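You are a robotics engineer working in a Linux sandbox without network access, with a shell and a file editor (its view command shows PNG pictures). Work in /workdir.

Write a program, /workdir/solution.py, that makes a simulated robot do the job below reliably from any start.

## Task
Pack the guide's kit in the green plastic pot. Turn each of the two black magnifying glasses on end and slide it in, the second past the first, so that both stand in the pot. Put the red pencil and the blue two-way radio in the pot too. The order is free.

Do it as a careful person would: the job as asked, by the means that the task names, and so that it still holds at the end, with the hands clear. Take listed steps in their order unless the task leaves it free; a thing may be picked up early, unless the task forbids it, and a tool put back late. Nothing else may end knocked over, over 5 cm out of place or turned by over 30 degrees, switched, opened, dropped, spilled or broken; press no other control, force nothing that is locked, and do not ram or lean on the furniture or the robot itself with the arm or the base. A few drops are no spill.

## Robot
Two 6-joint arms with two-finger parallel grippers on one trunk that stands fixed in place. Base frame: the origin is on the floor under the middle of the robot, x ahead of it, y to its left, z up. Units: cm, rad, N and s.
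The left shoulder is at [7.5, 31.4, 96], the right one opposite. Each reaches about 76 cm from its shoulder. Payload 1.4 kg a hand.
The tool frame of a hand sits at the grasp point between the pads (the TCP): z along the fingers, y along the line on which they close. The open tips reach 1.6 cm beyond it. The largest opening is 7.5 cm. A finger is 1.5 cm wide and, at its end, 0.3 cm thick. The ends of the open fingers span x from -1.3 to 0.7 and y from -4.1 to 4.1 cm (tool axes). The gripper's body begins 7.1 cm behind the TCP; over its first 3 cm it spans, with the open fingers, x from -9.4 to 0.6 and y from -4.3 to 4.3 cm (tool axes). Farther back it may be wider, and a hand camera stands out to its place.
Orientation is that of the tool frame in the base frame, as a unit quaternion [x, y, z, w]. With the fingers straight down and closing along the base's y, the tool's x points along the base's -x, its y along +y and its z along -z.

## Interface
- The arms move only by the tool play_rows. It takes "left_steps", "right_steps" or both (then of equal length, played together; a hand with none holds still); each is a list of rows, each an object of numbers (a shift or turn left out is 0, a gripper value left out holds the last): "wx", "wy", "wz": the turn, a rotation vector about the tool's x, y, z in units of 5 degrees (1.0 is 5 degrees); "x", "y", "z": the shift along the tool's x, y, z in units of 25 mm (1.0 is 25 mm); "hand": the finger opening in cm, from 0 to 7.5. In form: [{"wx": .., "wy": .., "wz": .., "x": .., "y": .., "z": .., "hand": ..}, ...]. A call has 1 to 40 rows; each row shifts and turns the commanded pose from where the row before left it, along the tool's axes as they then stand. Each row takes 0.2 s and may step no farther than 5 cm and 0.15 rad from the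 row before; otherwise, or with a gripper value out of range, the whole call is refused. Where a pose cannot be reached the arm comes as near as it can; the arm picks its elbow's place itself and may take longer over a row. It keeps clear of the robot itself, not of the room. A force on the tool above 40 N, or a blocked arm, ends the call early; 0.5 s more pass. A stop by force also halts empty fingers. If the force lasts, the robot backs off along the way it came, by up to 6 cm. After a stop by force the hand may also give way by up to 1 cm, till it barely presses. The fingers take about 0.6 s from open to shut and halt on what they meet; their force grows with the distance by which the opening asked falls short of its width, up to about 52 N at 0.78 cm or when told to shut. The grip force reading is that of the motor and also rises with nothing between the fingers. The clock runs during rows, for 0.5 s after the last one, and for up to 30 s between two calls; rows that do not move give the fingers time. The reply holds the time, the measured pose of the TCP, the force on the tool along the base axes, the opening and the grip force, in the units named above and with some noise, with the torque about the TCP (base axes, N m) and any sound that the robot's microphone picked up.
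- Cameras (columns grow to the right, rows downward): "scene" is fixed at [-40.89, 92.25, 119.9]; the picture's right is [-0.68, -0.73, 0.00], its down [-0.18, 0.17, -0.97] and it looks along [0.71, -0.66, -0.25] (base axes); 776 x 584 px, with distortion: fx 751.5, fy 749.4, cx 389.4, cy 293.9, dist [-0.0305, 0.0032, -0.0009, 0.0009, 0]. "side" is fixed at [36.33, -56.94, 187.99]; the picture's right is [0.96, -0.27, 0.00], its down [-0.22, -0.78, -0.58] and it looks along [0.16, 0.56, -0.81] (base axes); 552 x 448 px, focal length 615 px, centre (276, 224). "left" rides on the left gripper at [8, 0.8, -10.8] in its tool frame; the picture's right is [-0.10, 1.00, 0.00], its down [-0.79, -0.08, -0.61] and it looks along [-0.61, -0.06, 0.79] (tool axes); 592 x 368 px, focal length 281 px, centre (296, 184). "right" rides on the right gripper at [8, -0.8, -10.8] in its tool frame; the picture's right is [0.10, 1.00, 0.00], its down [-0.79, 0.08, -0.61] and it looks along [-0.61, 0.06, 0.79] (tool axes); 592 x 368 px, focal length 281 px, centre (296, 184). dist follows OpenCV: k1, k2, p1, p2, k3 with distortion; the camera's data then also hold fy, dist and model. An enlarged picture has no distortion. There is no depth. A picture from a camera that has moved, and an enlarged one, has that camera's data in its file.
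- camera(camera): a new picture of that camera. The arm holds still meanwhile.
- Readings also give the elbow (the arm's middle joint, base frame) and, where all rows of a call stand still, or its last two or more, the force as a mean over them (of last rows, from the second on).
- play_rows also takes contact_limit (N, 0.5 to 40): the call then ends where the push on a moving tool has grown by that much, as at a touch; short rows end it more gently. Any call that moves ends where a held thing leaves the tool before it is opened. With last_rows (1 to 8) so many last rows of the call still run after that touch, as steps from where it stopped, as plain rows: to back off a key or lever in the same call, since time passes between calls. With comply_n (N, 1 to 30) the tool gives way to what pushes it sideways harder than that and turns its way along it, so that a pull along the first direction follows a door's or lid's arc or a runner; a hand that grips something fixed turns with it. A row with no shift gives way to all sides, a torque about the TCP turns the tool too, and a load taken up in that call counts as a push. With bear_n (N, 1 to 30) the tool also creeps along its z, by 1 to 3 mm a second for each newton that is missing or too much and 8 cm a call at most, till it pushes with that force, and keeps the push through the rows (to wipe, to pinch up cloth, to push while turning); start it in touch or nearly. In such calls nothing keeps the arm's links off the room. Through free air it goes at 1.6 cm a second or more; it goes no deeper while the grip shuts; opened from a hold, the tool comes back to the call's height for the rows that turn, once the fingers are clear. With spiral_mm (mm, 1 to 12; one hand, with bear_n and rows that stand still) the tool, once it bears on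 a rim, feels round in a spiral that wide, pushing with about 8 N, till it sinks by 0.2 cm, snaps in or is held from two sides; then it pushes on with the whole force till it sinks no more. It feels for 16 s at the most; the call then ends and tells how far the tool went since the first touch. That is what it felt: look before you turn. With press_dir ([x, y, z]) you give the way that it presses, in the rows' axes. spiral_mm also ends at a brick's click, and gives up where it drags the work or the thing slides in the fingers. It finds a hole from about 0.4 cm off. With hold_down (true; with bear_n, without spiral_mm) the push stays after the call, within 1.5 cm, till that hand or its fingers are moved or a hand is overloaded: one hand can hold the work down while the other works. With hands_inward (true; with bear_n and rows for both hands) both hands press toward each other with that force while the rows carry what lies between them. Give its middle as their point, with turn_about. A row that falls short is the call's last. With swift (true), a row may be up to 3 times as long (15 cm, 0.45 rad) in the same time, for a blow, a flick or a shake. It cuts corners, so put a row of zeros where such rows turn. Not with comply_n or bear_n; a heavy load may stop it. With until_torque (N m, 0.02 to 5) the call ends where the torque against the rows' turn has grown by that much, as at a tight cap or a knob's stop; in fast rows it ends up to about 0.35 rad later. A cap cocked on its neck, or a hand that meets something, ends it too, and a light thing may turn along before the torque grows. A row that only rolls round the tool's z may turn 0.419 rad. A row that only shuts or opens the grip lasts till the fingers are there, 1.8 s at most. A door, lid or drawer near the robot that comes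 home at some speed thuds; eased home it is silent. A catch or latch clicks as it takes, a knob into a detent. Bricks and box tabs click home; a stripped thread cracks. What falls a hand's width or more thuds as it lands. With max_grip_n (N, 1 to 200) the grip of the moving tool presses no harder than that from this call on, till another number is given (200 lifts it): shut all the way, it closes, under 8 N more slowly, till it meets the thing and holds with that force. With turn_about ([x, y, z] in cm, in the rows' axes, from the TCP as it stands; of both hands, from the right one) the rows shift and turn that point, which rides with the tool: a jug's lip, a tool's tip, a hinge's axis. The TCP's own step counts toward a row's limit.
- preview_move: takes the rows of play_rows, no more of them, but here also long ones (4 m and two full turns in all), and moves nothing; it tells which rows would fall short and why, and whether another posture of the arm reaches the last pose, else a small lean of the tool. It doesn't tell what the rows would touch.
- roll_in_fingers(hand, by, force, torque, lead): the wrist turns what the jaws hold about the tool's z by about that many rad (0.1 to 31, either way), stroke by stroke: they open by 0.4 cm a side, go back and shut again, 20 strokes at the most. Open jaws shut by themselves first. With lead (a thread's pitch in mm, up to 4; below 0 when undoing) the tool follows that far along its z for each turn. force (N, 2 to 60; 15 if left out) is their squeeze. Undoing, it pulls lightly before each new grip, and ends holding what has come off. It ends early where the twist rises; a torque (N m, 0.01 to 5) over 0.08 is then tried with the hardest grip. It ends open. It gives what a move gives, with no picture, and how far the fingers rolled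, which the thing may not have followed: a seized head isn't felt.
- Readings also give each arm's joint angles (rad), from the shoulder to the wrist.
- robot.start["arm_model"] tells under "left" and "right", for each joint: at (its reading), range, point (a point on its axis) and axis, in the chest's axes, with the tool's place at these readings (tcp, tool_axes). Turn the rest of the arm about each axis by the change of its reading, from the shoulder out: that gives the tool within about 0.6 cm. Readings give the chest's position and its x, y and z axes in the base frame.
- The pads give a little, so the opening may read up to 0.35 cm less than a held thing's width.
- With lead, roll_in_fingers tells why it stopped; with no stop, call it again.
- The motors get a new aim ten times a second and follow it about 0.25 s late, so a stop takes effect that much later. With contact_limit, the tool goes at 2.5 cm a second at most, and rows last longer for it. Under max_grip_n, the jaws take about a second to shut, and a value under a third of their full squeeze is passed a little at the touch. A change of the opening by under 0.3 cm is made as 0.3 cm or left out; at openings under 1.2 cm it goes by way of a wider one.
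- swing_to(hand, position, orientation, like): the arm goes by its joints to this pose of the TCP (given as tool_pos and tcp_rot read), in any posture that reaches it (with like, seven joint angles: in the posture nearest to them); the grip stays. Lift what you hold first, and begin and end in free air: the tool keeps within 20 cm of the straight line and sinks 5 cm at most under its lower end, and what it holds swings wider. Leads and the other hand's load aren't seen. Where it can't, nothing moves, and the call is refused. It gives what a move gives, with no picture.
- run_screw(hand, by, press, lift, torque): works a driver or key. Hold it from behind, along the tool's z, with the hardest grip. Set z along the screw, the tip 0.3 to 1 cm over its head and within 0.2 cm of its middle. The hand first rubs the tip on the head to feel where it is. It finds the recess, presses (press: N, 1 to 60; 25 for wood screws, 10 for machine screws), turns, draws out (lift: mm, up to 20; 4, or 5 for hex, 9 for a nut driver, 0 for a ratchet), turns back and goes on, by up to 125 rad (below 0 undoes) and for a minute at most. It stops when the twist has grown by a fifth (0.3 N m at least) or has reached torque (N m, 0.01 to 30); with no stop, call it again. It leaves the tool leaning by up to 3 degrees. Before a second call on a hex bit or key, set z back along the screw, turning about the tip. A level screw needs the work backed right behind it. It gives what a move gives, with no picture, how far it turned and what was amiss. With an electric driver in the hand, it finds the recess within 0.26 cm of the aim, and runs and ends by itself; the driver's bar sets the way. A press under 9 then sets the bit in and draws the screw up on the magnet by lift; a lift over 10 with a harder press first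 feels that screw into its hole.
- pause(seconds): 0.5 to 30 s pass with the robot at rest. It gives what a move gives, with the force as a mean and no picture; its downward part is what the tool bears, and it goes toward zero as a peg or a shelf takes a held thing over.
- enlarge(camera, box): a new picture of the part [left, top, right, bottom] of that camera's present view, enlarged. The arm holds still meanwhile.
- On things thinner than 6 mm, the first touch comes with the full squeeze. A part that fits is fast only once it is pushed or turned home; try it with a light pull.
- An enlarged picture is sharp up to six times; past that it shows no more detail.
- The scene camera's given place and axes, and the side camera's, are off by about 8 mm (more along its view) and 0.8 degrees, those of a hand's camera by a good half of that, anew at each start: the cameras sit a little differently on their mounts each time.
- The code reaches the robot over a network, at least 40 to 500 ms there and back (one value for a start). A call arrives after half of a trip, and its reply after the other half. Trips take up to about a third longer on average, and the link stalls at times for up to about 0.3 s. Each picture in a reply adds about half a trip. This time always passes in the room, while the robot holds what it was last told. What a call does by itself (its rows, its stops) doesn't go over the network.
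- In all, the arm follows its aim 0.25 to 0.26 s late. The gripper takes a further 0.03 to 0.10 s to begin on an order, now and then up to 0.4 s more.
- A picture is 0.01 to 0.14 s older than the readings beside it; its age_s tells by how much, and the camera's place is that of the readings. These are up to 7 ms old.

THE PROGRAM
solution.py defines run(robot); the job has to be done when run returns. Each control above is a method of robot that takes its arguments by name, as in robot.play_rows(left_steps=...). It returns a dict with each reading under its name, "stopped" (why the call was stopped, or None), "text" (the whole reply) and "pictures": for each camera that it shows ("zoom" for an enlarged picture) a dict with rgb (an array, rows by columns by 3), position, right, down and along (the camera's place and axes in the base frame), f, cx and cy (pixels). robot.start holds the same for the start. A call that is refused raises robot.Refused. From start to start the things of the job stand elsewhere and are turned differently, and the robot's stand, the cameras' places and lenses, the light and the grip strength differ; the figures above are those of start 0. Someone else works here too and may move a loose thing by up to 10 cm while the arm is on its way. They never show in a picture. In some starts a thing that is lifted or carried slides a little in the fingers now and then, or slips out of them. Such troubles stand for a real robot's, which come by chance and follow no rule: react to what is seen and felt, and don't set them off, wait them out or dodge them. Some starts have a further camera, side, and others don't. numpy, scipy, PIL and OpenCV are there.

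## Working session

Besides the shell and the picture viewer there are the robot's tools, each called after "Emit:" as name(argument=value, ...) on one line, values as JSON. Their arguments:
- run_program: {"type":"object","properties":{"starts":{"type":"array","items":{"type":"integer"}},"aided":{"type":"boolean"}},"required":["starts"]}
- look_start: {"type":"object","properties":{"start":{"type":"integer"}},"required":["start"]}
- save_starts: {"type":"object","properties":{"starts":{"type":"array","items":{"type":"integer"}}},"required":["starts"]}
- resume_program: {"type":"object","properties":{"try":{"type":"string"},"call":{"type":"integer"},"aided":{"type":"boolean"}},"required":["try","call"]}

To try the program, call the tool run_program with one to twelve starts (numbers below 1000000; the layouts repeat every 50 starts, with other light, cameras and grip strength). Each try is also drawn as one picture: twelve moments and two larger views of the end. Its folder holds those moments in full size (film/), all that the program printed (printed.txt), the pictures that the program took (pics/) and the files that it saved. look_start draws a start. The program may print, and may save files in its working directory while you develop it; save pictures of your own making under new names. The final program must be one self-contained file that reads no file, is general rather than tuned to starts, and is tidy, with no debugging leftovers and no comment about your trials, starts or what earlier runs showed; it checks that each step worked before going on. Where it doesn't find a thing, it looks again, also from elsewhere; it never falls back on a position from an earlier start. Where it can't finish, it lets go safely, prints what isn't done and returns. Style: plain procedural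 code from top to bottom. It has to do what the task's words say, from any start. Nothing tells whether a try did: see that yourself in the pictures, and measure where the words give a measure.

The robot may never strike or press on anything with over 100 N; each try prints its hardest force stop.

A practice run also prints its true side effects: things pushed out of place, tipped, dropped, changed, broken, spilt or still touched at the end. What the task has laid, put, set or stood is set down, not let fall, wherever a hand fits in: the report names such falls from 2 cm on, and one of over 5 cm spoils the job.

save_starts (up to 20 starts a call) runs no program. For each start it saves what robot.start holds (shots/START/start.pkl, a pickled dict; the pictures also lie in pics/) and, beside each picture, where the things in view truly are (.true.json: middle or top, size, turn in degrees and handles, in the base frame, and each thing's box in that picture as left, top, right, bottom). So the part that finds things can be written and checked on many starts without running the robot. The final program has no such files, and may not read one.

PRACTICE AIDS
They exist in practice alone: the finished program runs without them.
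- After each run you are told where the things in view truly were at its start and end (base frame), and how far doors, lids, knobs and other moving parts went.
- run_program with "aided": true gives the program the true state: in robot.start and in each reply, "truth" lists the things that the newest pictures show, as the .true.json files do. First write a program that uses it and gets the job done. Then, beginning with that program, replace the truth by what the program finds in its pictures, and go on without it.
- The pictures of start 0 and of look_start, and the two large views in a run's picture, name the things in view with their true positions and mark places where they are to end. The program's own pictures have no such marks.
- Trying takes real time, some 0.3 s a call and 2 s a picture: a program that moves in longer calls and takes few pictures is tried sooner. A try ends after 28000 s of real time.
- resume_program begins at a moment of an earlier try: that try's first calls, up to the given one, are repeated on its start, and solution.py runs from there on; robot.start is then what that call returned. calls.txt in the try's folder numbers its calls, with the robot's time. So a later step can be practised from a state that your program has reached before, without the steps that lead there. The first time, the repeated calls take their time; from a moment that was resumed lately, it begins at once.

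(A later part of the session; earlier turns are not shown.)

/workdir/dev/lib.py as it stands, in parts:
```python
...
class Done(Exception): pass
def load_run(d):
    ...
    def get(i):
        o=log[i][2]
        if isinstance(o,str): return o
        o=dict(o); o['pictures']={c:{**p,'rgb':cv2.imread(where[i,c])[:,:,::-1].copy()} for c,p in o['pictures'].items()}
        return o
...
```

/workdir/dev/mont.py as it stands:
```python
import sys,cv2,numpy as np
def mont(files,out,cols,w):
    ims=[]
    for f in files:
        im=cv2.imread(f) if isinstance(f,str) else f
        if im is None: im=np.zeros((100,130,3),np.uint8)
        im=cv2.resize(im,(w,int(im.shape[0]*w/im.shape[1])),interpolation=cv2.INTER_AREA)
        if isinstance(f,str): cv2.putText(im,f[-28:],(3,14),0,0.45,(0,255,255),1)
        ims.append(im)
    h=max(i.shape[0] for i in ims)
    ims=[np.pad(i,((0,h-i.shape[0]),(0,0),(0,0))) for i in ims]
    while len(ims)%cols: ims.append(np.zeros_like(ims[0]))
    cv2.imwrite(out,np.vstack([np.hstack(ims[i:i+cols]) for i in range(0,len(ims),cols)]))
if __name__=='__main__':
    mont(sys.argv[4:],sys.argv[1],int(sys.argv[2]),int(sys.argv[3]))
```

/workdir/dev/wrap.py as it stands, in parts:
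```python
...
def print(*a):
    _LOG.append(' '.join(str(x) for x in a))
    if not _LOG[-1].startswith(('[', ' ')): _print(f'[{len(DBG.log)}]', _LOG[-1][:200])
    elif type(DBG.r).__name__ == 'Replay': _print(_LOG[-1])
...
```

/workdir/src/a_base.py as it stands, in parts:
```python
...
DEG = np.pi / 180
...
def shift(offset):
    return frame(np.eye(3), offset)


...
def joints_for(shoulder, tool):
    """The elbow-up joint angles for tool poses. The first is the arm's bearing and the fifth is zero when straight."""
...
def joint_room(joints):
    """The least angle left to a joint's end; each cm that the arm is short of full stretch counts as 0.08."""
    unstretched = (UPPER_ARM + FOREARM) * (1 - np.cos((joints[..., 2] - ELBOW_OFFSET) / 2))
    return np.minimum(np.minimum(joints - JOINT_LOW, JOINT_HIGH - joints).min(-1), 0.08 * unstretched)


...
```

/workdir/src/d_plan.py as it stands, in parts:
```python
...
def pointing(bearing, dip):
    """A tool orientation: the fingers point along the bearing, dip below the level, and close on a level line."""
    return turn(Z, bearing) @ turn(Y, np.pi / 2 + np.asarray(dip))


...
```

View /workdir/dev/m1.png

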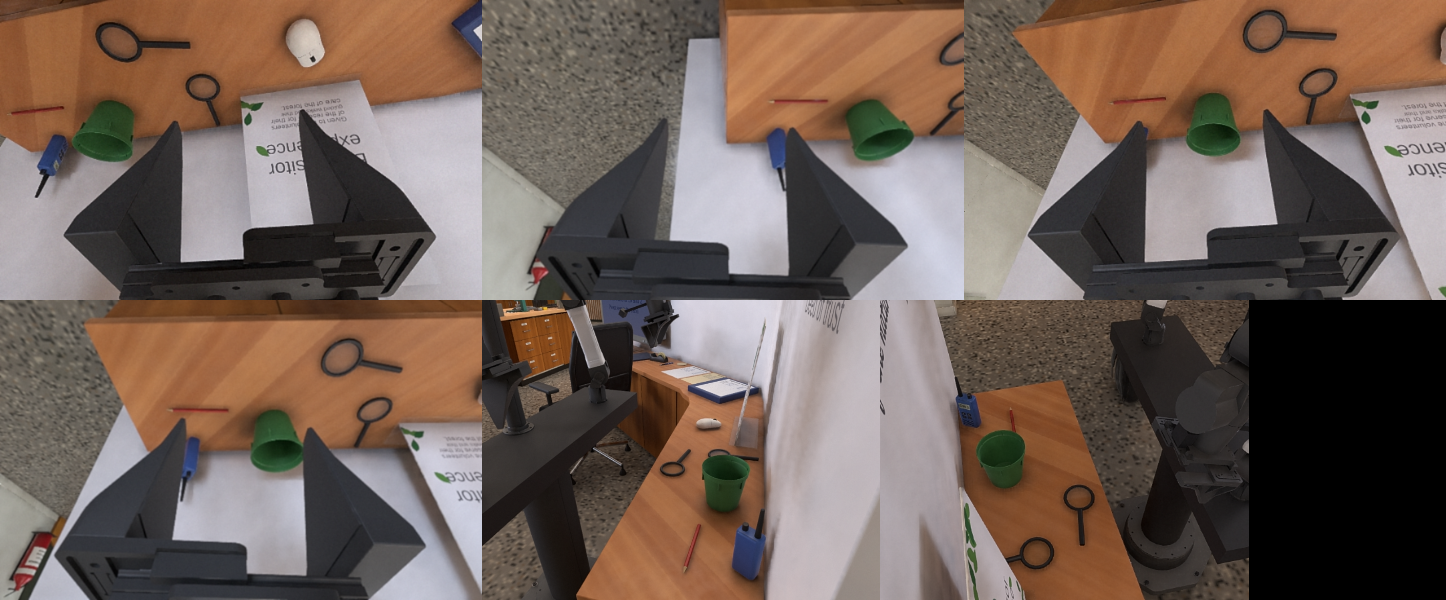

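```bash
cd /workdir && python3 - <<'E'
exec(open('/workdir/dev/lib.py').read())
for run in ('39','16','0','14','27','31','8'):
    d='runs/011_start'+run; log,get=load_run(d); looks=pickle.load(open(d+'/looks.pkl','rb'))
    vs=looks[0][1]; st,room=pickle.load(open(d+'/states.pkl','rb'))
    idx=[i for i in range(1,14) if log[i][0]=='camera' and 'right' in log[i][2]['pictures']]
    cams=[v for v in vs if v[0]=='right'][1:]
    out=[]
    # rectify onto candidate wall planes and compare the two right-hand pictures
    ims=[get(i)['pictures']['right']['rgb'] for i in idx]
    edges=[]
    for x in (room.wall-1,room.wall+3):
        e=[]
        for im,(n,cam,f,c) in zip(ims,cams):
            ys=np.arange(-60,-20,0.1); P=np.c_[np.full(len(ys),x),ys,np.full(len(ys),62.)]
            L=(P-cam[:3,3])@cam[:3,:3]; px=L[:,:2]/L[:,2:]*f+c
            b=map_coordinates(cv2.GaussianBlur(im.astype(np.float32),(0,0),1)[...,2],[px[:,1],px[:,0]],order=1)
            e.append((ys,b))
        edges.append(e)
    res=[]
    for x,z in ((room.wall-1,74),(room.wall+3,74)):
        e=[]
        for im,(n,cam,f,c) in zip(ims,cams):
            ys=np.arange(-58,-30,0.1); P=np.c_[np.full(len(ys),x),ys,np.full(len(ys),z)]
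            L=(P-cam[:3,3])@cam[:3,:3]; px=L[:,:2]/L[:,2:]*f+c
            b=map_coordinates(cv2.GaussianBlur(im.astype(np.float32),(0,0),1)[...,2],[px[:,1],px[:,0]],order=1,mode='nearest')
            e.append(ys[np.argmax(b[4:]-b[:-4])+2])
        res.append(e)
    d0,d1=res[0][0]-res[0][1],res[1][0]-res[1][1]
    print(run,room.wall,np.round(res,1).tolist(),'wall x',room.wall-1+4*d0/(d0-d1))
E
```

```text
39 71.5 [[-48.8, -47.0], [-53.2, -49.8]] wall x 66.0
16 76.5 [[-48.4, -31.0], [-49.0, -49.2]] wall x 79.45454545454545
0 76.5 [[-51.7, -42.3], [-52.4, -44.6]] wall x 99.0
14 71.5 [[-47.7, -46.8], [-48.3, -49.7]] wall x 72.06521739130434
27 66.5 [[-49.7, -50.7], [-50.4, -54.2]] wall x 64.07142857142857
31 70.5 [[-50.0, -41.5], [-50.8, -44.2]] wall x 87.39473684210526
8 71.5 [[-48.7, -46.9], [-49.6, -49.9]] wall x 73.92857142857143
```

```bash
cd /workdir && for r in runs/011_*; do echo $r; grep -hE "PLAN .* held|low off|seen off|down off" $r/log.txt | sed -E 's/\[[0-9]+\] PLAN//; s/ +/ /g' | awk '/held/{n=$1" "$2; next} /low off/{printf "%s:%s", n, $0; next} /down off/{next} {print " |"$0}' | cut -c1-150; done | head -50; python3 - <<'E'
exec(open('/workdir/dev/lib.py').read())
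print([s for s in range(60) if 'side' not in pickle.load(open(f'shots/{s}/start.pkl','rb'))['pictures']])
sh=np.array([6,30,96.])
for x,z,dip in ((27,107,75),(27,102,75),(25,101,73),(27,100,72),(24,102,70)):
    print(x,z,dip,[round(float(joint_room(joints_for(sh,shift([x,y,z])@pointing(0,dip*DEG)))),2) for y in (38,22,6)])
log,get=load_run('runs/011_start14'); 
for i in range(len(log)-1,0,-1):
    if log[i][2].get('truth'): print(log[i][2]['truth']); break
E
```

```text
runs/011_start0
first glass: low off [0.3 0.3 0.3] [ 0. 0.1 -0.2] | seen off [ 0.5 0.9 -0.6] [-0.2 0.5 -0.1]
second glass: low off [0. 0.3 0.2] [-0. 0.1 -0.1] | seen off [ 1.1 1. -0.9] [ 0.1 0.6 -0.2]
radio held: low off [0.4 0.2 0.1] [-0. 0.2 -0. ] | seen off [ 0.5 -0.5 4.8] [ 0.3 0.2 -0.4]
pencil held: low off [ 0.2 0.2 -0.1] [-0.1 0.1 -0.1] | seen off [ 0.1 -0.2 0.9] [ 0.2 0. -7.2]
runs/011_start12
runs/011_start14
first glass: low off [-0. -0.3 -0.2] [ 0.1 -0.1 0.1] | seen off [-0.4 0.4 -2.6] [ 0.2 -0.8 -0.5]
second glass: low off [-0. 0.1 -0. ] [0. 0. 0.1] | seen off [-2.4 2.4 2.8] [-0.8 -1.6 -2.1]
radio held: low off [-0.3 0. -0.1] [ 0.1 -0.1 0.1] | seen off [0.9 0.6 7.6] [ 0.1 -0.2 -0.9]
pencil held: low off [-0.4 0.1 -0.2] [-0. -0.1 -0.2] | seen off [-1. 0.1 3.4] [ 0.2 -0.7 -1.5]
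runs/011_start16
second glass: low off [-0.3 0.3 0.1] [ 0. -0.1 -0.2] | seen off [0.1 0.4 5.5] [-0.2 -0.5 -0.3]
first glass: low off [-0. 0.2 -0.1] [ 0.1 -0.1 0.1] | seen off [ -3.6 2.1 -25.9] [ 0.3 -0.7 -0.3]
pencil held: low off [-0.1 0.2 -0.1] [0. 0.1 0.1] | seen off [ 3.3 -2.3 -0.7] [0.7 0.4 0.2]
runs/011_start27
second glass: low off [0.3 0. 0.2] [ 0.1 0. -0. ] | seen off [ 0.5 -0.3 0.8] [-0. 0.1 -0.2]
first glass: low off [-0.2 -0.1 -0.2] [ 0.2 -0.1 0.1] | seen off [7.3 5.8 0.1] [ 0.7 -0.8 -8.1]
radio held: low off [-0. -0.2 0.2] [-0. 0. -0.1] | seen off [-2.7 0.9 2.7] [-0.2 -0.4 -0.4]
pencil held: low off [ 0.1 0.9 -0. ] [-0.1 -0. -0.1] | seen off [-3.4 1.2 -2.2] [-0.6 -0.6 -0.2]
runs/011_start31
first glass: low off [ 0.1 0.2 -0.4] [-0. -0.1 -0.1] | seen off [ 7.7 4.8 -8.7] [-0.7 1.2 -0.5]
second glass: low off [ 0. -0.4 -0.3] [ 0.2 -0. 0.1] | seen off [-3.6 -3.9 3. ] [-1.1 -0.2 -0.2]
radio held: low off [-0.7 0.4 0. ] [-0. -0.1 -0.3] | seen off [-7.3 0.5 -2.1] [-0.1 -0.8 -1.5]
pencil held: low off [-0.3 -0.1 -0.1] [-0. 0. 0.] | seen off [-1.5 0.6 0.3] [-0.3 0.1 -8.9]
runs/011_start39
first glass: low off [-0.2 0.1 -0. ] [0. 0.1 0.1] | seen off [ 1.3 -0.1 2.3] [-0.2 0.2 -0.7]
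second glass: low off [-0.4 -0.6 -0.1] [ 0.1 -0.1 0.1] | seen off [ 0.2 -4. 2.8] [-0.9 0.6 -0.6]
pencil held: low off [-0.5 1.2 -0.1] [-0.3 -0. -0.6] | seen off [2.6 2.9 0.3] [-0.9 0.4 -1.1]
runs/011_start8
first glass: low off [ 0.1 0.3 -0.1] [-0.1 0.1 -0.2] | seen off [0.2 1.2 7. ] [-0.1 0. -0.3]
second glass: low off [0.1 0.3 0.1] [ 0. 0.2 -0.1] | seen off [4. 3. 2.7] [-0.4 0.8 -0.8]
radio held: low off [-0.1 0.2 -0. ] [-0.1 -0.1 0.1] | seen off [ 1.3 -2.3 2.7] [ 0.2 0.2 -0.9]
pencil held: low off [-0.2 0.1 0.1] [ 0. -0.1 -0.2] | seen off [-0.4 0.1 -0.1] [ 0. 0.3 -6.8]
[]
27 107 75 [0.07, 0.07, -0.01]
27 102 75 [0.26, 0.26, 0.21]
25 101 73 [0.3, 0.3, 0.26]
27 100 72 [0.38, 0.38, 0.33]
24 102 70 [0.28, 0.28, 0.25]
[{'name': 'magnifying glass', 'centre': [57.5, 16.1, 79.0], 'size': [18.3, 8.6, 1.2], 'yaw': 19.0, 'tilt': 72, 'foot_top_z': [69.3, 88.6]}, {'name': 'plastic plant pot', 'centre': [54.8, 16.1, 76.0], 'size': [13.0, 13.0, 12.0], 'yaw': 80.0, 'tilt': 0, 'foot_top_z': [70.0, 82.0]}, {'name': 'magnifying glass', 'centre': [57.7, 13.8, 79.0], 'size': [18.3, 8.6, 1.2], 'yaw': -58.0, 'tilt': 72, 'foot_top_z': [69.5, 88.6]}, {'name': 'coloured pencil', 'centre': [52.4, 13.1, 77.4], 'size': [1.0, 14.0, 0.8], 'yaw': 152.0, 'tilt': 90, 'foot_top_z': [70.4, 84.4]}, {'name': 'two-way radio', 'centre': [52.7, 16.9, 79.6], 'size': [5.8, 3.4, 18.5], 'yaw': -111.0, 'tilt': 0, 'foot_top_z': [70.4, 88.9]}]
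```

```bash
cd /workdir && for r in 8 27 31 0; do grep -B4 -A1 -E "seen off.* -[6-8]\.[0-9]\]" runs/011_start$r/log.txt | cut -c1-230; echo; done
```

```text
  line up [-0.4  0.1 -0.1] [-0.   0.2 -0.5]
  low off [-0.2  0.1  0.1] [ 0.  -0.1 -0.2]
  down off [-0.3  0.4  0.1] [-0.1 -0.  -0.6]
[315] look pot/c:sc9si9le9ri8([64.2,15.8],-172.0) gla/p:si5le5(-1.1 -0.8 -0.4) gla/p:si7le6(-0.0 -0.0 -0.4) pen/h:(-0.4 -0.8 6.5) rad/p:le8(0.5 -0.4 0.2) err [ 0 -1  9] [0 4 2]
  seen off [-0.4  0.1 -0.1] [ 0.   0.3 -6.8]
[321] look pot/c:sc8si8le8([64.2,15.8],-172.0) gla/p:si6le4(-1.1 -0.9 -0.1) gla/p:si6le6(0.0 -0.0 -0.1) pen/p:si9(-0.5 1.1 0.5) rad/p:si5le7ri9(-0.2 0.1 0.6) err [ 0 -1  8] [0 4 2]

  line up [-0.6 -0.3  0.1] [ 0.   0.2 -0.5]
  low off [-0.2 -0.1 -0.2] [ 0.2 -0.1  0.1]
  down off [0.4 0.6 0.1] [-0.1  0.3 -0.5]
[172] look pot/c:sc8si8le6ri8([38.9,-13.2],6.0) gla/h:(-1.6 2.2 8.0) gla/p:sc5ri5(0.2 0.3 -0.0) pen/c:sc9si9ri9 rad/c:sc9si7le6ri9 err [-3 -4 -4] [-2  5 -1]
  seen off [7.3 5.8 0.1] [ 0.7 -0.8 -8.1]
[178] look pot/c:sc8si9ri8([38.9,-13.2],6.0) gla/p:sc5ri5(0.2 0.2 -0.2) gla/p:sc8ri8(0.1 0.2 -0.0) pen/c:sc9si9ri9 rad/c:sc9si7le9ri9 err [-3 -5 -4] [-2  4 -1]

  line up [0.5 0.1 0.1] [-0.1 -0.  -0.4]
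  low off [ 0.1  0.2 -0.4] [-0.  -0.1 -0.1]
  down off [0.2 0.2 0.1] [ 0.2  0.  -0.3]
[49] look pot/c:sc9si9le8ri8([49.6,24.7],-91.0) gla/h:sc7si7ri5(0.0 -0.1 0.3) gla/c:sc9si9ri5 pen/c:sc9 rad/c:sc9si9 err [-1 -1 11] [-1  3  2]
  seen off [ 7.7  4.8 -8.7] [-0.7  1.2 -0.5]
[55] look pot/c:sc9si9ri8([49.7,24.7],-91.0) gla/p:sc9si6(0.1 -0.1 -0.0) gla/c:sc9si9 pen/c:sc9si9 rad/c:sc9si9 err [-1 -1 11] [-1  4  1]
--
  line up [-1.5  0.6  0.3] [-0.2 -0.1 -2.5]
  low off [-0.3 -0.1 -0.1] [-0.  0.  0.]
  down off [ 0.1 -0.1  0. ] [-0.1  0.1 -0.4]
[249] look pot/c:sc8si9le9ri6([50.0,24.6],-91.0) gla/p:sc7le4(0.4 -0.4 0.3) gla/p:sc9si5le5(0.1 -0.2 -0.1) pen/h:(0.0 -0.3 8.4) rad/p:sc8si5le5ri7(0.1 -0.2 0.3) err [ 1  1 -1] [-1  1  2]
  seen off [-1.5  0.6  0.3] [-0.3  0.1 -8.9]
[255] look pot/c:sc8si9le8([50.0,24.6],-91.0) gla/p:sc7le4(0.6 -0.9 0.1) gla/p:sc9si4le5(0.1 -0.4 -0.2) pen/p:sc4(0.1 -0.8 0.6) rad/p:sc7si7le4ri7(0.0 -0.0 0.4) err [ 1  1 -3] [-1  3  1]

  line up [ 0.1 -0.2  0.9] [ 0.2 -0.  -0.8]
  low off [ 0.2  0.2 -0.1] [-0.1  0.1 -0.1]
  down off [0.  0.6 0.1] [-0.1  0.1 -0.5]
[341] look pot/c:sc8si8le7ri8([67.2,18.6],5.0) gla/p:sc7si9le5ri5(-0.2 -0.3 0.1) gla/p:si9(-1.5 0.4 -0.1) pen/h:(-0.5 0.2 6.9) rad/p:ri5(0.2 0.5 0.3) err [-2  6 -5] [-1  1  1]
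  seen off [ 0.1 -0.2  0.9] [ 0.2  0.  -7.2]
[347] look pot/c:sc9si7ri7([67.2,18.6],5.0) gla/p:sc8si9ri5(-0.1 -0.3 0.0) gla/p:sc9si9(-1.6 0.1 0.0) pen/p:sc7le9ri5(0.0 -0.2 0.6) rad/p:sc7le9(0.1 -0.4 -0.0) err [-2  7 -4] [-2  1  1]
```

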